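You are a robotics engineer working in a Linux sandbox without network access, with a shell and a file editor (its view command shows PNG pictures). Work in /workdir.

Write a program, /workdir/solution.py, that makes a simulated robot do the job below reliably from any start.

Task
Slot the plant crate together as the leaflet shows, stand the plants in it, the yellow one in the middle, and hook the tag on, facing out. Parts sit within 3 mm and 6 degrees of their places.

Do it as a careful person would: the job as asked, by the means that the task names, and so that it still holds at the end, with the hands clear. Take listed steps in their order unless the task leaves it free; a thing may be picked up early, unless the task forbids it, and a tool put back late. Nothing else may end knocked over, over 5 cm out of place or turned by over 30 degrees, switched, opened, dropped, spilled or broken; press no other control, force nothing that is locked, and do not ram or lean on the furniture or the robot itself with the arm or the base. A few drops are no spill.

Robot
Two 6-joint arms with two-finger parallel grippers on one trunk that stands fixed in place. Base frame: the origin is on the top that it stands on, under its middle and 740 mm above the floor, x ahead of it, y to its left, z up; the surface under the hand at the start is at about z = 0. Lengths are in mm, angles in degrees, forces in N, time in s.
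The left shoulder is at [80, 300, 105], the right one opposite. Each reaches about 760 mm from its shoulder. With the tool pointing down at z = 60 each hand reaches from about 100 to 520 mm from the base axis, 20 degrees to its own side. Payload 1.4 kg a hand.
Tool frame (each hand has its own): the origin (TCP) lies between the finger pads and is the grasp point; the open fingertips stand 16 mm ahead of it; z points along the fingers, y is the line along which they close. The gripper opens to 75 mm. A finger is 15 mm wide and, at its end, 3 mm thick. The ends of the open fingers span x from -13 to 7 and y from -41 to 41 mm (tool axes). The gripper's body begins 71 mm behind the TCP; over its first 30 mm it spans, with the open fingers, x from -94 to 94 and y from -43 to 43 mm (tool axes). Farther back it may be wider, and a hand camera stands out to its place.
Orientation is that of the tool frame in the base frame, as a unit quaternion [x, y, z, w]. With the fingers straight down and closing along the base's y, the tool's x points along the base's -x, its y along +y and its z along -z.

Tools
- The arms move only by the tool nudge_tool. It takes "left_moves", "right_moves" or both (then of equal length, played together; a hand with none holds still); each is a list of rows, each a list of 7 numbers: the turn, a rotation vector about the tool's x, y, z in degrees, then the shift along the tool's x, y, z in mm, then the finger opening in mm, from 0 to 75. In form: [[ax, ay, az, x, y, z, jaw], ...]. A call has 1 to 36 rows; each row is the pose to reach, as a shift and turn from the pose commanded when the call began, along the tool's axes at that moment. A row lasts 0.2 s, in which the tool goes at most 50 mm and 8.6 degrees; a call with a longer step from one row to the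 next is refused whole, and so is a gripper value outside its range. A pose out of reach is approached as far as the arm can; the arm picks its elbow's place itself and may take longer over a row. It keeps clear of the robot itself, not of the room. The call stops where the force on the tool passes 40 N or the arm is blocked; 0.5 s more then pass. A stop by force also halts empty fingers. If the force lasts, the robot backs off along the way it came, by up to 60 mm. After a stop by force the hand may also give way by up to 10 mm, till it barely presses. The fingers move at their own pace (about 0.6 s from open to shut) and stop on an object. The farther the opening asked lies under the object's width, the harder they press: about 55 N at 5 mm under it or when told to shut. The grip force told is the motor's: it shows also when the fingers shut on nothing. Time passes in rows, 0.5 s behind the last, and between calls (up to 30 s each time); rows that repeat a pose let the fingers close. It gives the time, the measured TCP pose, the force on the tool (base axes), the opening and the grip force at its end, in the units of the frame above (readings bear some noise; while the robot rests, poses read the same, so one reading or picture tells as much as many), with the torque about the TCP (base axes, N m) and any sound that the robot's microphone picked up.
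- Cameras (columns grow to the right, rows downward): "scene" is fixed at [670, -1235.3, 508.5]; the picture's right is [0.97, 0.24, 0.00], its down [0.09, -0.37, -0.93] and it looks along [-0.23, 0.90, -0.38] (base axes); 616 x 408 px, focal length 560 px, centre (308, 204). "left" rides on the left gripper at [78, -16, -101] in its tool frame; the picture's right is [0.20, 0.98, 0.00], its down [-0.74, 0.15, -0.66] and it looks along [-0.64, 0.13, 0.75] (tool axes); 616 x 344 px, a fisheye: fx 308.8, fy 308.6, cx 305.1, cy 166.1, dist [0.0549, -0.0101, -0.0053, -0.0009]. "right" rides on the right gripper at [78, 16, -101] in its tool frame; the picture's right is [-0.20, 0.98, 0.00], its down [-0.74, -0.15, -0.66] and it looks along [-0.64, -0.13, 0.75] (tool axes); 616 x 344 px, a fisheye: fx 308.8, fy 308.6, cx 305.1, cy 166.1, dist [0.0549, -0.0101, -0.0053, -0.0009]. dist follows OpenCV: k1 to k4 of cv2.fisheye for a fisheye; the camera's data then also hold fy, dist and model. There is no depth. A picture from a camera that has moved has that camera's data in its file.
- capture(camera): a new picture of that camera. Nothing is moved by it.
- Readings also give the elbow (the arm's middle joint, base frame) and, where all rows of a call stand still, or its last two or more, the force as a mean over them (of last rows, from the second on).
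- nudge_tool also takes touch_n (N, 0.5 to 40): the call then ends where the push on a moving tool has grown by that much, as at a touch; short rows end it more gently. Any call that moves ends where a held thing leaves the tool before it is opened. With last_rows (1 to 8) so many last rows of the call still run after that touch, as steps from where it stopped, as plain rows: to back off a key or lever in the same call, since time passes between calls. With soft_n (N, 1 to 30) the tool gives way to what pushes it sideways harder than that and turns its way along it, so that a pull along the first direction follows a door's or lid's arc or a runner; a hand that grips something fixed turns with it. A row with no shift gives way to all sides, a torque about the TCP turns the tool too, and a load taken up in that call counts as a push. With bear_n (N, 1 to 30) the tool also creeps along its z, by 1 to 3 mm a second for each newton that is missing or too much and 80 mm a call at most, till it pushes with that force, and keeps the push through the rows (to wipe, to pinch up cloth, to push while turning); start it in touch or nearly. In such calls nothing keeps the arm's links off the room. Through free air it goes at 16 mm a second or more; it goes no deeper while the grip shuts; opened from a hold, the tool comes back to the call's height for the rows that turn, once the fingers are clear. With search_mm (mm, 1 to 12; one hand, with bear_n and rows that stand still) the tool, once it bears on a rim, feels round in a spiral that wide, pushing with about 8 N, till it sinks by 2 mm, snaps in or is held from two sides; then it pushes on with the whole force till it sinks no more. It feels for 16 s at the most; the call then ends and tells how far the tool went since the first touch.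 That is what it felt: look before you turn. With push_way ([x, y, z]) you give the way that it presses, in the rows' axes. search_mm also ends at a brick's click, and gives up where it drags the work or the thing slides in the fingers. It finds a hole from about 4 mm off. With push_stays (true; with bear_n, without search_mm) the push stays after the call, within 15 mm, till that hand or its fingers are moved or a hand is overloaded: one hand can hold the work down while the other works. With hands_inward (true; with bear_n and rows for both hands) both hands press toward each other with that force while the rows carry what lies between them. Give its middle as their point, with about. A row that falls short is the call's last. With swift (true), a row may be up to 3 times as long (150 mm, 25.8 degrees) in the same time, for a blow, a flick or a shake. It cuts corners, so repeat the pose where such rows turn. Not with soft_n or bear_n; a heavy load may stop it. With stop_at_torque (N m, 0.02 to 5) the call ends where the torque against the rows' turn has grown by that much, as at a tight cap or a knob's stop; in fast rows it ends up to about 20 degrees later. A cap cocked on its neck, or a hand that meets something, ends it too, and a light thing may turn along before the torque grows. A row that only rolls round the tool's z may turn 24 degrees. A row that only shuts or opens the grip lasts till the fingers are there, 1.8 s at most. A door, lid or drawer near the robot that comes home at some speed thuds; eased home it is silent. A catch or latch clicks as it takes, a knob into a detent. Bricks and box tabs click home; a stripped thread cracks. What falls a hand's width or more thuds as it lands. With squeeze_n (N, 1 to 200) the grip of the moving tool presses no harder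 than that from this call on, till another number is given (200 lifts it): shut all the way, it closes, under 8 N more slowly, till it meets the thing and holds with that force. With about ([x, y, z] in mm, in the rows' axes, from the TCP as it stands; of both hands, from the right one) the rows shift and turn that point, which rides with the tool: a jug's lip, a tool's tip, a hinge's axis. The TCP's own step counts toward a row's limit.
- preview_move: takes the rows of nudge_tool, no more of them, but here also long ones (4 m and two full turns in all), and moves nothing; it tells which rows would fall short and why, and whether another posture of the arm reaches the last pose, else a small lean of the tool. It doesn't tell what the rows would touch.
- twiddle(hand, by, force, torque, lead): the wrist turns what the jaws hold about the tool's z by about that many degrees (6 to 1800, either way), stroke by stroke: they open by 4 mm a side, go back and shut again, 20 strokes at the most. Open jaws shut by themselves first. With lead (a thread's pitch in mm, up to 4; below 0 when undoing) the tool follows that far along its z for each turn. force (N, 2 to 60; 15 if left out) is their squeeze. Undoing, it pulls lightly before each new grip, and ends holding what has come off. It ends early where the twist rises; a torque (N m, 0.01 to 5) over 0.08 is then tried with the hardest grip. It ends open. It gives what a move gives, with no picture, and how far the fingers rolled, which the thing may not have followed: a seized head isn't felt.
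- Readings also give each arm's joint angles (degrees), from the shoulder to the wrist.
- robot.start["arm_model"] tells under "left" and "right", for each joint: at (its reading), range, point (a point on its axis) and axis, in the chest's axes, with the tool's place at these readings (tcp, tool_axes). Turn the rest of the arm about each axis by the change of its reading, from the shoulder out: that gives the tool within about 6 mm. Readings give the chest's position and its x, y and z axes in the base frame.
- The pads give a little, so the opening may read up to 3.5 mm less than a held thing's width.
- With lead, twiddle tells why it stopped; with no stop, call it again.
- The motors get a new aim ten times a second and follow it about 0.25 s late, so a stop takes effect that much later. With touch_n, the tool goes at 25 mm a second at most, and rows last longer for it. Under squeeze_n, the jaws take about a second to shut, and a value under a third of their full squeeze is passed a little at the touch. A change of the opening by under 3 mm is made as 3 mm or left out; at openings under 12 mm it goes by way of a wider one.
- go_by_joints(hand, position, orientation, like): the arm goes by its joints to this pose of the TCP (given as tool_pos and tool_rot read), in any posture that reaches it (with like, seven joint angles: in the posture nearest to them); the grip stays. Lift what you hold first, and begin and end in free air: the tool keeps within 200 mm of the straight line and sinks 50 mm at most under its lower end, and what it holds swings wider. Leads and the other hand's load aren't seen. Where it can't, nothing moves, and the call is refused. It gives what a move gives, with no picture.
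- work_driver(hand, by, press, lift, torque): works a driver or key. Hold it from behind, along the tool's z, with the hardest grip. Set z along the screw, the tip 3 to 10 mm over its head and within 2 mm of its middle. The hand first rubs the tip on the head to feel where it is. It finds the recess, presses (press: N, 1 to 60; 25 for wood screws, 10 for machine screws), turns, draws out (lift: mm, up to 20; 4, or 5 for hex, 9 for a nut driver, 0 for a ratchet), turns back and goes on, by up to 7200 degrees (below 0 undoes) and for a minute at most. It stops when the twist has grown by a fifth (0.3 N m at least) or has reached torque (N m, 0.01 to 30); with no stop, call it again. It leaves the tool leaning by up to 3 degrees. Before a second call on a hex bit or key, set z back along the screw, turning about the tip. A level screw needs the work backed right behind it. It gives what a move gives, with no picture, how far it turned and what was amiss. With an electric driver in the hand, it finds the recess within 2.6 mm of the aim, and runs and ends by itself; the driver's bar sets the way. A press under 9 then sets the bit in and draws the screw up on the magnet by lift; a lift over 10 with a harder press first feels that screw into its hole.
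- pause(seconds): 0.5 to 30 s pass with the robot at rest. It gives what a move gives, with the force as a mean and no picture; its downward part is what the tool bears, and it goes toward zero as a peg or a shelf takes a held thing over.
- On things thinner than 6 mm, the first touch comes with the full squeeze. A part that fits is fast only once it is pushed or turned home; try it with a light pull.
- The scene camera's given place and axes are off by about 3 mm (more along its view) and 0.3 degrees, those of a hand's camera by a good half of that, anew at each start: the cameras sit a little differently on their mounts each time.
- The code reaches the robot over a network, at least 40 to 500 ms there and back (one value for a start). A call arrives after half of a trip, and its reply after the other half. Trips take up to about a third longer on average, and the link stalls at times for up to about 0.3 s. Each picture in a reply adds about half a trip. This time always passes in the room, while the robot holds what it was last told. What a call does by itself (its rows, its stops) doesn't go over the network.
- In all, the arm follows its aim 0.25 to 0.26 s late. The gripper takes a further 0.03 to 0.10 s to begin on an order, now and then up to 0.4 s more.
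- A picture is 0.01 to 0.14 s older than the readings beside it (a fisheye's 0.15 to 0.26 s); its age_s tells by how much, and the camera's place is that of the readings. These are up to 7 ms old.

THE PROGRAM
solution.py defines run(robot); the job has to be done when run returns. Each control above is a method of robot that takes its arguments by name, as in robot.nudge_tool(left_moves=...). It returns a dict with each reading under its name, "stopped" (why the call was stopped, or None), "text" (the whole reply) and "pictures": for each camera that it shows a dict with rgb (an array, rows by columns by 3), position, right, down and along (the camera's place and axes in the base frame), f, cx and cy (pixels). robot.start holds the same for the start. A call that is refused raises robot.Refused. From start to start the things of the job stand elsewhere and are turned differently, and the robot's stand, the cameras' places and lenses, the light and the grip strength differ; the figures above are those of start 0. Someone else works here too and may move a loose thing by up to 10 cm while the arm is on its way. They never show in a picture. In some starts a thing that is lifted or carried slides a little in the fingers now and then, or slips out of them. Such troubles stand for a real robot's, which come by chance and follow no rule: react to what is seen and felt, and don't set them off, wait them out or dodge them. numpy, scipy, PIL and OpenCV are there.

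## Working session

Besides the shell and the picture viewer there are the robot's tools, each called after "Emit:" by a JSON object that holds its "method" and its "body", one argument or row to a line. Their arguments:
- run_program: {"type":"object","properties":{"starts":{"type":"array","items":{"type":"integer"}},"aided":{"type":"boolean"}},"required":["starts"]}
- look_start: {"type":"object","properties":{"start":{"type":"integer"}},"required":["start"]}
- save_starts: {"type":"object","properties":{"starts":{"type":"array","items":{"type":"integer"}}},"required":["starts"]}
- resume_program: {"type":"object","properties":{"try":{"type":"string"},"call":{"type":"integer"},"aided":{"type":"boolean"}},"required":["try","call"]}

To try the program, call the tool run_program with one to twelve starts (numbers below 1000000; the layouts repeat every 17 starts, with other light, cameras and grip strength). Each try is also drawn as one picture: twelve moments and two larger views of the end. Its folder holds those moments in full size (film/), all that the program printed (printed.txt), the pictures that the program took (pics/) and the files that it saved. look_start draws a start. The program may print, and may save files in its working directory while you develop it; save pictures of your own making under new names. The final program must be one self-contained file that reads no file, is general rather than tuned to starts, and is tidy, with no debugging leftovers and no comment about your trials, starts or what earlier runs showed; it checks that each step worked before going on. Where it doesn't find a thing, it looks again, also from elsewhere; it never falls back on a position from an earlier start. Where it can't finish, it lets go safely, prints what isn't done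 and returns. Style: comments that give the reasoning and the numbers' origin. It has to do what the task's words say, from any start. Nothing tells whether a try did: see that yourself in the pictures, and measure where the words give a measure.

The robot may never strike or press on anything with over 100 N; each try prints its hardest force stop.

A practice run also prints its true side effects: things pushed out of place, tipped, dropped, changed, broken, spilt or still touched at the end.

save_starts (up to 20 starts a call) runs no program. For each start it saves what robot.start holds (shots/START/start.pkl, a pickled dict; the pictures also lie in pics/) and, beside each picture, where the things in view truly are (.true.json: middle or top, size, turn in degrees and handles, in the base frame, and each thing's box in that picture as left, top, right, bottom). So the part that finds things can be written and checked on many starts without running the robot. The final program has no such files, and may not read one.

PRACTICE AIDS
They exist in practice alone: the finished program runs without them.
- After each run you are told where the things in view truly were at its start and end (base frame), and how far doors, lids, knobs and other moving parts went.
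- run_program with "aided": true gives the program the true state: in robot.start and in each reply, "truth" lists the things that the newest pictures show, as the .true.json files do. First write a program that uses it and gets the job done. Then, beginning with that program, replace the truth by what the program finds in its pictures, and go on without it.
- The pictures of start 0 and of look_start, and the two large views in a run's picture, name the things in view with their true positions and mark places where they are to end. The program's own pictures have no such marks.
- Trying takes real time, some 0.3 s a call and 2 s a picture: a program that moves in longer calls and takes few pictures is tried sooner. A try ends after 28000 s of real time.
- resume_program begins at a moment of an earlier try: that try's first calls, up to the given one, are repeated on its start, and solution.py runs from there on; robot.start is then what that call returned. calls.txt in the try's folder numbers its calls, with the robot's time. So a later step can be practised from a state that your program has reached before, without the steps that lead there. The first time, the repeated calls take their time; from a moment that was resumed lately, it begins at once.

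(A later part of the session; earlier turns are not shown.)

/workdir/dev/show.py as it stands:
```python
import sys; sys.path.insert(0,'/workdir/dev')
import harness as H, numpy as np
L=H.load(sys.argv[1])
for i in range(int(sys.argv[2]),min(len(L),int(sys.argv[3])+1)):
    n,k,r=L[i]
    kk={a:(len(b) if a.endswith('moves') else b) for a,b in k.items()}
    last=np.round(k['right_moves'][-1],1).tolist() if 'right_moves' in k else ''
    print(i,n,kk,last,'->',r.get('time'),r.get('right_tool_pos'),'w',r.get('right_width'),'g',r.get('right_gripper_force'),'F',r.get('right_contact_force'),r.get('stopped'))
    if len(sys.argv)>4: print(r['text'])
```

```bash
cd /workdir && grep -v " lag " runs/036_start10/detail.txt | cut -c1-170 | head -150
```

```text
[2]   see timber board n249 0.81 d0 [229.8 -70.  -51.2] off [ 0.1 -0.4 -0.1 -2.1 -0.5 -0.1] 
[2]   refit long slat n133 0.33 d13 [ 0. 60.  8.  0.  0.  0.] FAIL False
[2] SAY Trying again: the loose part is not where it was
[2] FIND loose part
[4]   see timber board n212 0.80 d0 [229.7 -70.  -51.2] off [ 0.  -0.4 -0.1 -2.1 -0.6 -0.1] 
[4]   see crate floor n183 0.93 d1 [ 426.7 -319.1  -47.5] off [ 0.1 -0.2 -0.4 -2.  -0.5 -0.1] 
[4]   see plant board n0 0.00 d0 [ 679.7 -493.3  -45. ] off [ 0.1 -0.2 -0.4 -2.  -0.5 -0.1] FAIL None
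[8] locate_lying True [234.7 -63.2   0. ] 11.218238608646573 [  0.    0.    0.   38.3  78.8 108.7]
[10]   see loose part n43 0.90 d0 [235.5 -63.6  -0.3] off [ 0.2 -0.2 -0.5 -2.  -0.5 -0.1] 
[10]   see timber board n367 0.95 d2 [230.4 -69.3 -51. ] off [ 0.3 -0.  -0.6 -1.8 -0.5 -0.2] 
[10]   see crate floor n362 0.94 d1 [ 427.2 -319.1  -47.5] off [ 0.3 -0.1 -0.6 -1.9 -0.5 -0.1] 
[10]   see plant board n11 0.70 d0 [ 679.7 -493.3  -45. ] off [ 0.3 -0.1 -0.6 -1.9 -0.5 -0.1] FAIL None
[10] TAKE long slat loose part [0. 0.] heading 133 tilt 90 t 312.3 cpu 20
[12]   see loose part n88 0.95 d0 [234.7 -63.3  -0.2] off [ 0.3 -0.2 -0.5 -1.7 -0.4  0.1] 
[15]   see loose part n112 0.96 d1 [234.6 -63.   -0.3] off [ 0.3 -0.4 -0.3 -1.8 -0.4  0.1] 
[20]   held n66 0.93 d4 [-0.9  0.2  5.9 -0.2 -0.6 -0.1] mount [-0.3  0.2 -1. ] w 48.6 
[20]  miss [-0.5 -0.  -5.2  0.3  0.4 -0.1] w 48.6
[23]   held n84 0.94 d2 [-0.4  0.2  6.2 -0.2 -1.1  0. ] mount [-0.4  0.3 -1. ] w 48.6 
[23]   see crate floor n295 0.96 d1 [ 427.1 -318.7  -47.6] off [ 0.2 -0.1 -0.5 -2.1 -1.  -0. ] 
[23] PERCH
[25]   held n85 0.88 d0 [-0.4  0.2  6.  -0.1 -1.2  0.1] mount [-0.4  0.3 -1. ] w 48.6 
[25]   see crate floor n412 0.93 d2 [ 426.9 -318.4  -47.5] off [ 0.1 -0.1 -0.7 -1.9 -0.9 -0.1] 
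[27]   held n85 0.91 d0 [-0.2  0.2  5.9 -0.2 -1.1  0.1] mount [-0.4  0.3 -1.1] w 48.6 
[27]   see crate floor n383 0.93 d0 [ 427.  -318.2  -47.6] off [ 0.  -0.1 -0.7 -1.9 -1.  -0.1] 
[33]   see crate floor n449 0.99 d1 [ 426.8 -318.4  -47.6] off [ 0.1 -0.  -0.9 -1.7 -1.1 -0.4] 
[33]   refit long slat n71 0.93 d0 [-93.2  45.3  81.2  69.8 -68.7 -69.5] 
[33] TAKE long slat crate floor [-93.2  45.3] heading 109 tilt 20 t 360.5 cpu 31
[37]   see crate floor n248 0.87 d2 [ 427.7 -318.4  -47.6] off [ 0.1 -0.1 -0.5 -1.9 -0.6  0.2] 
[40]   see crate floor n324 0.64 d3 [ 427.1 -318.2  -47.9] off [ 0.2  0.2 -0.3 -2.7 -0.6  0.5] 
[45] SAY Trying again: the crate floor is not where it was
[45] FIND crate floor
[48]   see crate floor n583 0.68 d1 [ 427.1 -318.2  -47.9] off [ 0.2  0.2 -0.3 -2.7 -0.6  0.5] FAIL False
[48]   refit post n0 0.00 d0 [-112.8  -43.9   20.     0.     0.    -0.2] FAIL None
[48]   refit post n0 0.00 d0 [-112.5   45.2   20.     0.     0.   -91. ] FAIL None
[48]   refit post n10 0.00 d0 [112.6 -44.7  20.    0.    0.   90.3] FAIL None
[48]   refit post n215 0.86 d1 [ 112.5   45.7   20.1    1.     0.8 -178.9] 
[48]   refit long slat n135 0.15 d0 [-93.2  44.9  82.   68.8 -68.3 -69.5] FAIL False
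[48]   refit long slat n105 0.35 d18 [-93.2  44.9  82.   68.8 -68.3 -69.5] FAIL False
[48] SAY Trying again: a long slat is not in its place
[48] FIND crate floor
[50]   see crate floor n591 0.87 d0 [ 427.8 -318.   -48.3] off [ 0.2 -0.1 -0.5 -2.2 -0.9  0.6] 
[52]   see crate floor n660 0.90 d1 [ 426.6 -317.5  -47.7] off [ 0.2 -0.1 -0.5 -2.2 -0.9  0.2] 
[52]   refit long slat n70 0.15 d0 [-93.2  44.9  82.   68.8 -68.3 -69.5] FAIL False
[52] SAY Trying again: the loose part is not where it was
[52] FIND loose part
[54]   see timber board n107 0.84 d0 [231.2 -68.  -51.2] off [ 0.  -0.1 -0.5 -2.2 -0.8  0. ] 
[54]   see crate floor n646 0.90 d0 [ 427.  -318.8  -47.7] off [-0.  -0.1 -0.5 -2.2 -0.9 -0.1] 
[54]   see plant board n142 0.86 d0 [ 679.6 -492.3  -45.9] off [ 0.  -0.1 -0.5 -2.2 -0.9 -0.1] 
[60] locate_lying True [ 474.6 -250.8    0. ] 16.195032303999284 [  0.    0.    0.   34.9 -91.1 -94.1]
[62]   see loose part n152 0.94 d2 [ 471.8 -251.4    0.1] off [ 0.   0.2 -0.4 -2.2 -1.1 -0. ] 
[62]   see timber board n62 0.75 d0 [231.3 -67.8 -51.2] off [ 0.   0.2 -0.4 -2.2 -1.1 -0. ] FAIL None
[62]   see crate floor n425 0.98 d10 [ 426.8 -318.8  -47.7] off [ 0.   0.1 -0.6 -2.1 -1.  -0.1] 
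[62]   see plant board n171 0.92 d1 [ 679.5 -492.6  -46. ] off [ 0.1 -0.1 -0.4 -2.2 -0.9 -0.1] 
[62] TAKE long slat loose part [0. 0.] heading 51 tilt 90 t 419.2 cpu 57
[64]   see loose part n122 0.91 d1 [ 473.8 -250.8    0.2] off [ 0.1  0.4 -0.5 -2.6 -0.8 -0.1] 
[67]   see loose part n120 0.89 d0 [ 473.6 -250.7    0.2] off [ 0.1  0.3 -0.6 -2.6 -0.7 -0.2] 
[72]   held n84 0.84 d2 [-0.2 -0.1  2.5  0.   0.2 -0.2] mount [-0.3  0.5 -1.4] w 48.6 
[72]  miss [ 0.  -0.7 -2.7  0.3 -0.2 -0.2] w 48.6
[74] SAY Trying again: a part has slipped
[75] SAY Trying again: the loose part is not where it was
[75] FIND loose part
[77]   see timber board n78 0.71 d1 [231.1 -68.  -51.2] off [ 0.1  0.3 -0.6 -2.6 -0.7 -0.2] FAIL None
[77]   see crate floor n616 0.85 d1 [ 427.3 -318.7  -47.7] off [ 0.  -0.  -0.6 -2.2 -1.  -0.2] 
[77]   see plant board n110 0.90 d0 [ 680.  -492.3  -45.8] off [ 0.   0.  -0.7 -2.1 -1.  -0.2] 
[81] locate_lying True [ 383.3 -257.8    0. ] 20.25382263014842 [ 0.   0.   0.  89.6 20.  21.3]
[83]   see loose part n90 0.91 d0 [ 382.  -258.    -0.2] off [ 0.   0.1 -0.7 -2.1 -1.  -0.2] 
[83]   see timber board n89 0.73 d0 [231.2 -68.1 -51.2] off [ 0.   0.1 -0.7 -2.1 -1.  -0.2] FAIL None
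[83]   see crate floor n412 0.93 d4 [ 427.3 -319.   -47.6] off [ 0.1  0.2 -0.8 -2.  -0.9 -0.2] 
[83]   see plant board n130 0.82 d0 [ 680.2 -492.2  -45.8] off [ 0.1  0.2 -0.8 -2.1 -0.9 -0.2] 
[83] TAKE long slat loose part [0. 0.] heading 26 tilt 90 t 462.4 cpu 77
[85]   see loose part n85 0.82 d3 [ 382.5 -257.6   -0. ] off [ 0.1 -0.3 -0.7 -1.6 -0.7 -0.3] 
[88]   see loose part n85 0.87 d1 [ 382.6 -257.5    0. ] off [ 0.1 -0.1 -0.7 -1.7 -0.7 -0.4] 
[93]   held n62 0.82 d4 [ 4.4 -0.1  3.4  0.2 -1.9  0.4] mount [-0.3  0.5 -1.3] w 49.0 
[93]  miss [ 0.3 -1.9 -5.7  0.6 -0.3 -0. ] w 49.0
[96]   held n57 0.82 d0 [ 4.9 -0.1  3.3  0.2 -2.1  0.4] mount [-0.3  0.5 -1.3] w 49.0 
[96]   see crate floor n240 0.95 d3 [ 427.  -319.1  -47.6] off [ 0.1  0.1 -0.8 -2.2 -1.1 -0.6] 
[96] PERCH
[98]   held n64 0.93 d4 [ 0.5 -0.   2.7 -0.1  1.9  0.3] mount [-0.3  0.5 -1.3] w 48.6 
[98]   see crate floor n104 0.95 d0 [ 427.1 -319.2  -47.6] off [ 0.1 -0.  -0.6 -2.2 -1.1 -0.5] 
[100]   held n64 0.93 d0 [ 0.3 -0.   2.7 -0.   2.   0.3] mount [-0.3  0.5 -1.3] w 48.6 
[100]   see crate floor n111 0.95 d1 [ 427.3 -319.2  -47.5] off [ 0.  -0.  -0.6 -2.3 -1.  -0.5] 
[106]   see crate floor n407 0.92 d2 [ 427.6 -319.2  -47.4] off [ 0.  -0.4 -0.1 -2.5 -1.   0.1] 
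[106]   refit long slat n147 0.89 d0 [131.8 -44.   81.1  69.  -67.6 -69.1] 
[106] TAKE long slat crate floor [131.8 -44. ] heading 110 tilt 20 t 522.3 cpu 98
[108]   see crate floor n469 0.86 d1 [ 428.  -318.9  -47.5] off [ 0.   0.1 -0.5 -1.8 -1.2  0.4] 
[111]   see crate floor n262 0.80 d2 [ 427.7 -319.3  -47.5] off [ 0.  -0.2 -0.4 -1.7 -1.5  0.5] 
[116]   held n57 0.92 d20 [ 5.2  0.2 12.2  0.3 -8.8  0.4] mount [-0.4  0.7 -1.4] w 4.9 
[116]  miss [ 0.3  1.6 -1.2 -0.2  0.3 -0. ] w 4.9
[118]   held n68 0.90 d1 [ 4.6  0.2 12.6  0.3 -9.2  0.2] mount [-0.4  0.7 -1.4] w 4.9 
[118]   see crate floor n544 0.95 d2 [ 427.4 -318.7  -47.9] off [ 0.1 -0.2 -0.5 -2.3 -0.9 -0.3] 
[118] INSERT long slat [ 0.  47.5] turn 0
[120]   held n68 0.93 d1 [ 4.2  0.2 13.3  0.3 -9.4 -0. ] mount [-0.4  0.7 -1.4] w 4.9 
[120]   see crate floor n294 0.96 d1 [ 427.6 -318.4  -47.8] off [ 0.  -0.1 -0.4 -2.4 -0.9  0. ] 
[120]  ERR [0.9, -3.43, -0.34, 75.45] F [-3.2, -1.7, -2.1]
[122]   held n68 0.93 d0 [ 4.   0.2 13.9  0.4 -9.4 -0.1] mount [-0.3  0.7 -1.4] w 4.9 
[122]   see crate floor n327 0.95 d0 [ 427.6 -318.2  -47.8] off [ 0.  -0.1 -0.4 -2.4 -0.9  0. ] 
[122]  ERR [1.27, 1.75, 0.55, 65.5] F [1.6, 1.2, 1.3]
[124]   held n63 0.91 d0 [ 3.9  0.2 14.2  0.4 -9.2 -0.1] mount [-0.3  0.7 -1.4] w 4.9 
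[124]   see crate floor n340 0.94 d0 [ 427.4 -318.1  -47.7] off [ 0.  -0.1 -0.4 -2.4 -1.   0. ] 
[124]  ERR [-1.65, -1.01, -0.26, 58.74] F [2.9, 0.2, 1.1]
[126]   held n64 0.92 d0 [ 3.8  0.2 14.5  0.4 -9.  -0.2] mount [-0.3  0.7 -1.4] w 4.9 
[126]   see crate floor n339 0.97 d0 [ 427.4 -318.   -47.7] off [ 0.  -0.1 -0.4 -2.4 -1.   0. ] 
[126]  ERR [-1.59, -0.23, -0.1, 60.44] F [2.4, 0.7, 0.3]
[128]   held n64 0.92 d0 [ 3.8  0.1 14.9  0.4 -9.  -0.2] mount [-0.3  0.7 -1.4] w 4.9 
[128]   see crate floor n344 0.96 d0 [ 427.4 -317.8  -47.7] off [ 0.  -0.1 -0.4 -2.4 -1.   0. ] 
[128]  ERR [-0.05, -0.66, 0.12, 61.51] F [0.9, -0.7, 0.8]
[130]   held n66 0.93 d0 [ 3.7  0.1 15.2  0.5 -8.8 -0.2] mount [-0.3  0.7 -1.4] w 4.9 
[130]   see crate floor n356 0.95 d0 [ 427.5 -317.8  -47.7] off [ 0.  -0.1 -0.4 -2.4 -1.   0. ] 
[130]  ERR [-0.16, -0.4, -0.18, 59.96] F [2.4, 0.3, 1.2]
[132]   held n65 0.93 d0 [ 3.6  0.1 15.6  0.5 -8.7 -0.2] mount [-0.3  0.7 -1.4] w 4.9 
[132]   see crate floor n367 0.96 d0 [ 427.5 -317.7  -47.7] off [ 0.  -0.2 -0.4 -2.4 -1.1  0. ] 
[132]  ERR [-0.02, -0.22, -0.19, 58.09] F [2.8, 0.7, 4.2]
[134]   held n66 0.93 d0 [ 3.6  0.1 16.   0.5 -8.4 -0.3] mount [-0.3  0.7 -1.4] w 4.9 
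[134]   see crate floor n351 0.96 d0 [ 427.4 -317.6  -47.7] off [ 0.  -0.2 -0.4 -2.4 -1.1  0. ] 
[134]  ERR [-0.43, 0.62, -0.05, 62.07] F [1.5, 0.3, 0.0]
[136]   held n68 0.93 d0 [ 3.6  0.1 16.4  0.5 -8.3 -0.3] mount [-0.3  0.7 -1.4] w 4.9 
[136]   see crate floor n347 0.95 d0 [ 427.5 -317.5  -47.7] off [ 0.  -0.2 -0.4 -2.4 -1.1  0. ] 
[136]  ERR [0.1, 0.39, 0.17, 62.82] F [1.3, -0.1, -0.1]
[138]   held n68 0.93 d1 [ 3.5  0.  16.6  0.6 -8.  -0.3] mount [-0.3  0.8 -1.4] w 4.9 
[138]   see crate floor n369 0.97 d0 [ 427.4 -317.5  -47.7] off [ 0.  -0.2 -0.4 -2.4 -1.1  0. ] 
[138]  ERR [-0.49, -0.41, 0.16, 57.13] F [3.2, 0.6, 4.8]
[140]   held n65 0.93 d0 [ 3.5  0.  16.7  0.6 -7.8 -0.3] mount [-0.3  0.8 -1.4] w 4.9 
[140]   see crate floor n344 0.97 d0 [ 427.5 -317.6  -47.7] off [ 0.  -0.2 -0.4 -2.4 -1.1  0. ] 
[140]  ERR [1.22, -0.86, -0.24, 60.49] F [2.5, 0.5, 0.3]
[142]   held n65 0.93 d0 [ 3.5 -0.  17.   0.6 -7.7 -0.3] mount [-0.3  0.8 -1.4] w 4.9 
[142]   see crate floor n352 0.97 d0 [ 427.5 -317.4  -47.7] off [ 0.  -0.2 -0.4 -2.4 -1.1  0. ] 
[142]  ERR [-0.15, -1.27, -0.15, 60.7] F [2.2, 0.5, 0.1]
[144]   held n65 0.93 d0 [ 3.5 -0.  17.2  0.6 -7.6 -0.3] mount [-0.3  0.8 -1.4] w 4.9 
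[144]   see crate floor n355 0.96 d0 [ 427.4 -317.3  -47.7] off [ 0.  -0.2 -0.3 -2.4 -1.1  0. ] 
[144]  ERR [-0.28, -0.77, 0.09, 60.09] F [2.3, -0.7, 0.5]
[146]   held n68 0.93 d0 [ 3.5 -0.  17.4  0.6 -7.6 -0.3] mount [-0.3  0.8 -1.4] w 4.9 
[146]   see crate floor n348 0.95 d0 [ 427.5 -317.4  -47.7] off [ 0.  -0.2 -0.3 -2.4 -1.1  0. ] 
[146]  ERR [0.81, 0.53, -0.19, 61.52] F [1.5, -0.2, 1.2]
[148]   held n65 0.93 d0 [ 3.4 -0.1 17.5  0.6 -7.5 -0.3] mount [-0.3  0.8 -1.4] w 4.9 
[148]   see crate floor n375 0.95 d0 [ 427.5 -317.5  -47.7] off [ 0.  -0.2 -0.4 -2.4 -1.1  0. ] 
[148]  ERR [0.25, -0.01, -0.14, 57.46] F [2.8, 0.0, 4.0]
[150]   held n69 0.93 d0 [ 3.4 -0.1 17.6  0.6 -7.4 -0.3] mount [-0.3  0.8 -1.4] w 4.9 
[150]   see crate floor n370 0.97 d0 [ 427.5 -317.4  -47.7] off [ 0.  -0.2 -0.4 -2.4 -1.1  0. ] 
[150]  ERR [-1.47, 0.38, 0.15, 61.73] F [0.9, -0.5, 0.7]
[152]   held n69 0.93 d0 [ 3.4 -0.1 17.7  0.6 -7.3 -0.2] mount [-0.3  0.8 -1.4] w 4.9 
[152]   see crate floor n368 0.96 d0 [ 427.3 -317.3  -47.7] off [ 0.  -0.2 -0.4 -2.4 -1.1  0. ] 
[152]  ERR [-1.0, 0.25, -0.08, 61.25] F [4.4, 0.8, 1.3]
[154]   held n66 0.93 d0 [ 3.4 -0.1 17.8  0.6 -7.2 -0.2] mount [-0.3  0.8 -1.4] w 4.9 
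[154]   see crate floor n382 0.97 d0 [ 427.4 -317.5  -47.7] off [ 0.  -0.2 -0.4 -2.4 -1.1  0. ] 
[154]  ERR [-1.19, 0.03, -0.06, 57.23] F [3.3, 0.9, 3.5]
[156]   held n69 0.93 d0 [ 3.4 -0.1 17.9  0.6 -7.1 -0.2] mount [-0.3  0.8 -1.4] w 4.9 
[156]   see crate floor n354 0.96 d0 [ 427.4 -317.3  -47.7] off [ 0.  -0.2 -0.4 -2.4 -1.1  0. ] 
[156]  ERR [1.05, 0.15, 0.01, 62.26] F [1.3, -0.2, 0.7]
[158]   held n61 0.92 d0 [ 3.4 -0.1 18.   0.6 -7.1 -0.2] mount [-0.3  0.8 -1.4] w 4.9 
[158]   see crate floor n373 0.97 d0 [ 427.4 -317.3  -47.7] off [ 0.  -0.2 -0.3 -2.4 -1.1  0. ] 
```

```bash
cd /workdir && grep -v " lag " runs/036_start10/detail.txt | cut -c1-170 | tail -n +150 | grep -v "see crate" | head -90; python dev/ov.py 036_start10 a.png 1 2 33 37 40 48 72 111 116 120; python dev/show.py 036_start10 38 45 | cut -c1-200;  python dev/show.py 036_start10 72 75 | cut -c1-200; python dev/show.py 036_start10 109 117 | cut -c1-200
```

```text
[158]  ERR [0.38, 0.13, -0.03, 49.64] F [2.3, 1.3, 0.4]
[160]   held n24 0.81 d0 [ 3.4 -0.1 18.   0.6 -7.1 -0.2] mount [-0.3  0.8 -1.4] w 4.9 FAIL
[160]  ERR [0.62, -0.12, 0.01, 0.78] F [-0.1, 0.2, 0.1]
[160] HOME
[164]   refit long slat n63 0.93 d0 [ 0.3 47.5 20.  -0.1 -0.   0.1] 
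[164] TAKE long slat timber board [  0.  119.5] heading -180 tilt 15 t 626.6 cpu 111
[166]   see timber board n489 0.77 d1 [231.2 -68.4 -51.2] off [ 0.1 -0.1 -0.2 -2.3 -0.5 -0. ] 
[169]   see timber board n501 0.80 d0 [230.9 -68.3 -51.2] off [ 0.  -0.1 -0.2 -2.3 -0.4 -0.2] 
[174]   held n63 0.88 d1 [-2.7 -0.   1.1  0.2 -0.6 -0. ] mount [-0.4  0.8 -1.5] w 5.2 
[174]  miss [ 1.8 -0.3 -0.8 -0.   0.3  0.2] w 5.2
[177]   held n103 0.76 d6 [-4.  -0.  16.3  0.2 29.  -0. ] mount [-0.4  0.8 -1.5] w 4.9 
[177] INSERT long slat [  0.  -47.5] turn 0
[180]   held n76 0.88 d8 [-9.   0.  23.4 -0.1 28.3  0.1] mount [-0.4  0.8 -1.5] w 4.9 
[180]  ERR [6.89, -4.79, -0.04, 78.39] F [0.4, -0.4, 1.3]
[182]   held n80 0.89 d1 [-9.2 -0.  24.3  0.1 28.8  0.1] mount [-0.4  0.9 -1.5] w 4.9 
[182]  ERR [-1.4, 0.99, 0.0, 63.5] F [0.3, -0.2, 0.5]
[184]   held n87 0.89 d1 [-9.2 -0.  25.1  0.2 29.3  0.1] mount [-0.4  0.9 -1.6] w 4.9 
[184]  ERR [-1.66, -1.34, 0.01, 58.94] F [0.7, 0.2, 0.6]
[186]   held n79 0.89 d0 [-9.2 -0.1 25.4  0.2 29.6  0. ] mount [-0.4  0.9 -1.6] w 4.9 
[186]  ERR [1.29, 1.08, -0.16, 63.21] F [0.5, 0.3, -0.2]
[188]   held n80 0.93 d0 [-9.3 -0.1 25.7  0.2 29.7  0. ] mount [-0.4  0.9 -1.6] w 4.9 
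[188]  ERR [-0.08, -0.33, 0.07, 60.18] F [0.3, -0.9, -1.1]
[190]   held n75 0.93 d0 [-9.4 -0.1 26.   0.2 29.9  0. ] mount [-0.4  0.9 -1.6] w 4.9 
[190]  ERR [1.76, 0.18, -0.04, 55.72] F [1.1, 0.4, 1.1]
[192]   held n81 0.94 d0 [-9.4 -0.1 26.1  0.2 29.9  0. ] mount [-0.4  0.9 -1.6] w 4.9 
[192]  ERR [-0.29, -0.06, -0.24, 61.79] F [0.9, -0.1, 0.6]
[194]   held n80 0.93 d0 [-9.5 -0.1 26.3  0.2 29.9  0. ] mount [-0.4  0.9 -1.6] w 4.9 
[194]  ERR [2.19, 0.04, -0.42, 55.1] F [3.3, 1.7, 3.4]
[196]   held n82 0.94 d0 [-9.4 -0.1 26.3  0.2 30.   0. ] mount [-0.4  0.9 -1.6] w 4.9 
[196]  ERR [0.69, 0.31, -0.25, 62.6] F [0.6, 0.2, 0.9]
[198]   held n81 0.94 d0 [-9.3 -0.1 26.3  0.2 30.   0. ] mount [-0.4  0.9 -1.6] w 4.9 
[198]  ERR [0.53, 0.07, 0.04, 61.04] F [-0.4, -0.9, -0.1]
[200]   held n72 0.93 d0 [-9.5 -0.1 26.4  0.2 30.1  0. ] mount [-0.4  0.9 -1.6] w 4.9 
[200]  ERR [1.58, 0.3, 0.11, 54.93] F [1.7, 0.7, 1.3]
[202]   held n18 0.61 d1 [-9.5 -0.1 26.4  0.2 30.1  0. ] mount [-0.4  0.9 -1.6] w 4.9 FAIL
[202]  ERR [19.49, 4.54, -1.56, 19.01] F [-1.2, 0.5, 4.3]
[202] SAY Trying again: the long slat does not go home
[208]   held n86 0.84 d1 [-11.3  -0.2  23.8   0.3  20.7  -0. ] mount [-0.4  0.9 -1.6] w 4.9 
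[208] INSERT long slat [  0.  -47.5] turn 0
[210]   held n73 0.88 d1 [-11.3  -0.2  24.1   0.2  20.5   0.1] mount [-0.4  0.9 -1.6] w 4.9 
[210]  ERR [-4.28, -4.65, -0.11, 75.35] F [-1.0, -2.1, -1.8]
[212]   held n74 0.89 d0 [-11.4  -0.2  24.4   0.2  20.5   0.1] mount [-0.4  0.9 -1.7] w 4.9 
[212]  ERR [1.94, 0.35, -0.36, 63.85] F [1.2, 0.2, 0.2]
[214]   held n77 0.90 d0 [-11.5  -0.2  24.7   0.2  20.6   0.1] mount [-0.4  0.9 -1.6] w 4.9 
[214]  ERR [-0.32, -0.37, 0.1, 60.48] F [2.4, -1.1, 1.6]
[216]   held n75 0.89 d0 [-11.5  -0.2  24.9   0.2  20.7   0.1] mount [-0.4  0.9 -1.6] w 4.9 
[216]  ERR [0.24, 0.18, 0.26, 51.69] F [1.4, 0.7, 1.0]
[218]   held n0 0.00 d0 [-11.5  -0.2  24.9   0.2  20.7   0.1] mount [-0.4  0.9 -1.6] w 4.9 FAIL
[218]  ERR [1.79, -0.1, 0.17, -0.15] F [2.5, 0.7, 4.2]
[218] HOME
[222]   refit long slat n34 0.77 d2 [  1.1 -47.3  20.    0.   -0.   -3.2] 
[222] SAY parts done
[224] end t 749.5 cpu 140
38 nudge_tool {'right_moves': 3} [-1.6, -0.0, -0.1, 1.2, 27.8, 10.0, 30.0] -> 369.1 [294.2, -224.1, 111.2] w 29.7 g 0.1 F [-0.8, 0.3, 1.3] None
39 nudge_tool {'right_moves': 18} [-0.4, 0.2, 0.1, -0.2, 2.4, 34.6, 30.0] -> 373.3 [321.8, -238.2, 95.6] w 29.7 g 0.1 F [-0.6, 1.1, 0.3] None
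40 capture {'camera': 'right'}  -> None None w None g None F None None
41 nudge_tool {'right_moves': 4} [0.1, 0.7, -1.0, 0.6, -2.6, -1.3, 30.0] -> 376.4 [321.0, -239.0, 95.5] w 29.7 g 0.0 F [-0.3, -0.6, -0.5] None
42 nudge_tool {'right_moves': 3, 'squeeze_n': 200} [0.0, -0.0, -0.0, -0.0, 0.0, 0.0, 0.0] -> 378.0 [321.2, -238.9, 96.7] w 0.0 g 38.1 F [0.4, -0.1, -1.0] None
43 nudge_tool {'right_moves': 3} [0.0, -0.0, -0.0, -0.0, 0.0, 0.0, 0.0] -> 379.2 [321.2, -238.9, 96.7] w 0.0 g 38.6 F [0.0, 1.1, -1.0] None
44 nudge_tool {'right_moves': 3} [0.0, -0.0, -0.0, -0.0, 0.0, 0.0, 30.0] -> 380.6 [321.2, -238.9, 96.7] w 30.1 g 0.1 F [-0.1, 0.0, 0.0] None
45 nudge_tool {'right_moves': 6} [0.5, -0.2, -0.1, 0.7, -2.8, -34.7, 30.0] -> 382.5 [293.0, -226.3, 109.3] w 30.1 g 0.1 F [1.5, -2.3, 0.6] None
72 capture {'camera': 'right'}  -> None None w None g None F None None
73 nudge_tool {'right_moves': 4} [6.7, -7.3, -1.0, 0.4, 8.1, -57.7, 0.0] -> 437.7 [441.0, -243.8, 110.7] w 48.6 g 49.9 F [2.7, 1.0, -0.3] None
74 nudge_tool {'right_moves': 9} [10.8, -4.7, 54.0, 118.3, 31.4, -44.5, 0.0] -> 440.1 [363.8, -306.3, 143.3] w 0.0 g 38.7 F [0.7, 0.5, -0.1] stopped in row 7 (right hand): the held thing left the tool
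75 nudge_tool {'right_moves': 3} [-0.0, 0.0, 0.0, 0.0, 0.0, -0.0, 0.0] -> 441.3 [363.8, -306.3, 143.3] w 0.0 g 38.7 F [0.1, -0.4, -0.3] None
109 nudge_tool {'right_moves': 3} [1.7, 0.3, -0.4, 3.8, 25.8, 8.9, 30.0] -> 529.6 [374.8, -449.1, 100.6] w 30.1 g 0.0 F [0.1, -0.2, 2.2] None
110 nudge_tool {'right_moves': 17} [-0.0, -0.0, 0.1, -1.1, -1.1, 34.7, 30.0] -> 533.6 [402.2, -460.8, 85.4] w 30.1 g 0.1 F [-1.8, 1.7, 0.4] None
111 capture {'camera': 'right'}  -> None None w None g None F None None
112 nudge_tool {'right_moves': 3} [-0.4, 0.2, 0.0, 1.2, -0.3, 0.6, 30.0] -> 535.8 [403.4, -462.9, 85.7] w 30.1 g 0.3 F [-4.2, 0.8, 0.3] None
113 nudge_tool {'right_moves': 3, 'squeeze_n': 200} [0.0, -0.0, 0.0, 0.0, 0.0, 0.0, 0.0] -> 537.2 [403.3, -462.8, 85.4] w 4.9 g 49.8 F [-0.7, 0.3, 0.6] None
114 nudge_tool {'right_moves': 3} [0.0, -0.0, 0.0, 0.0, 0.0, 0.0, 0.0] -> 538.4 [403.3, -462.8, 85.5] w 4.9 g 50.5 F [0.5, 0.5, -0.1] None
115 nudge_tool {'right_moves': 4} [0.0, -0.0, -0.0, -2.1, -20.3, -7.7, 0.0] -> 539.8 [402.0, -462.6, 103.4] w 4.9 g 50.2 F [1.0, 0.0, -2.9] None
116 capture {'camera': 'right'}  -> None None w None g None F None None
117 nudge_tool {'right_moves': 15} [-47.2, 27.7, 59.0, -80.2, 4.8, -179.1, 0.0] -> 546.8 [291.3, -318.8, 175.3] w 4.9 g 49.9 F [-3.8, 1.2, -4.3] None
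```

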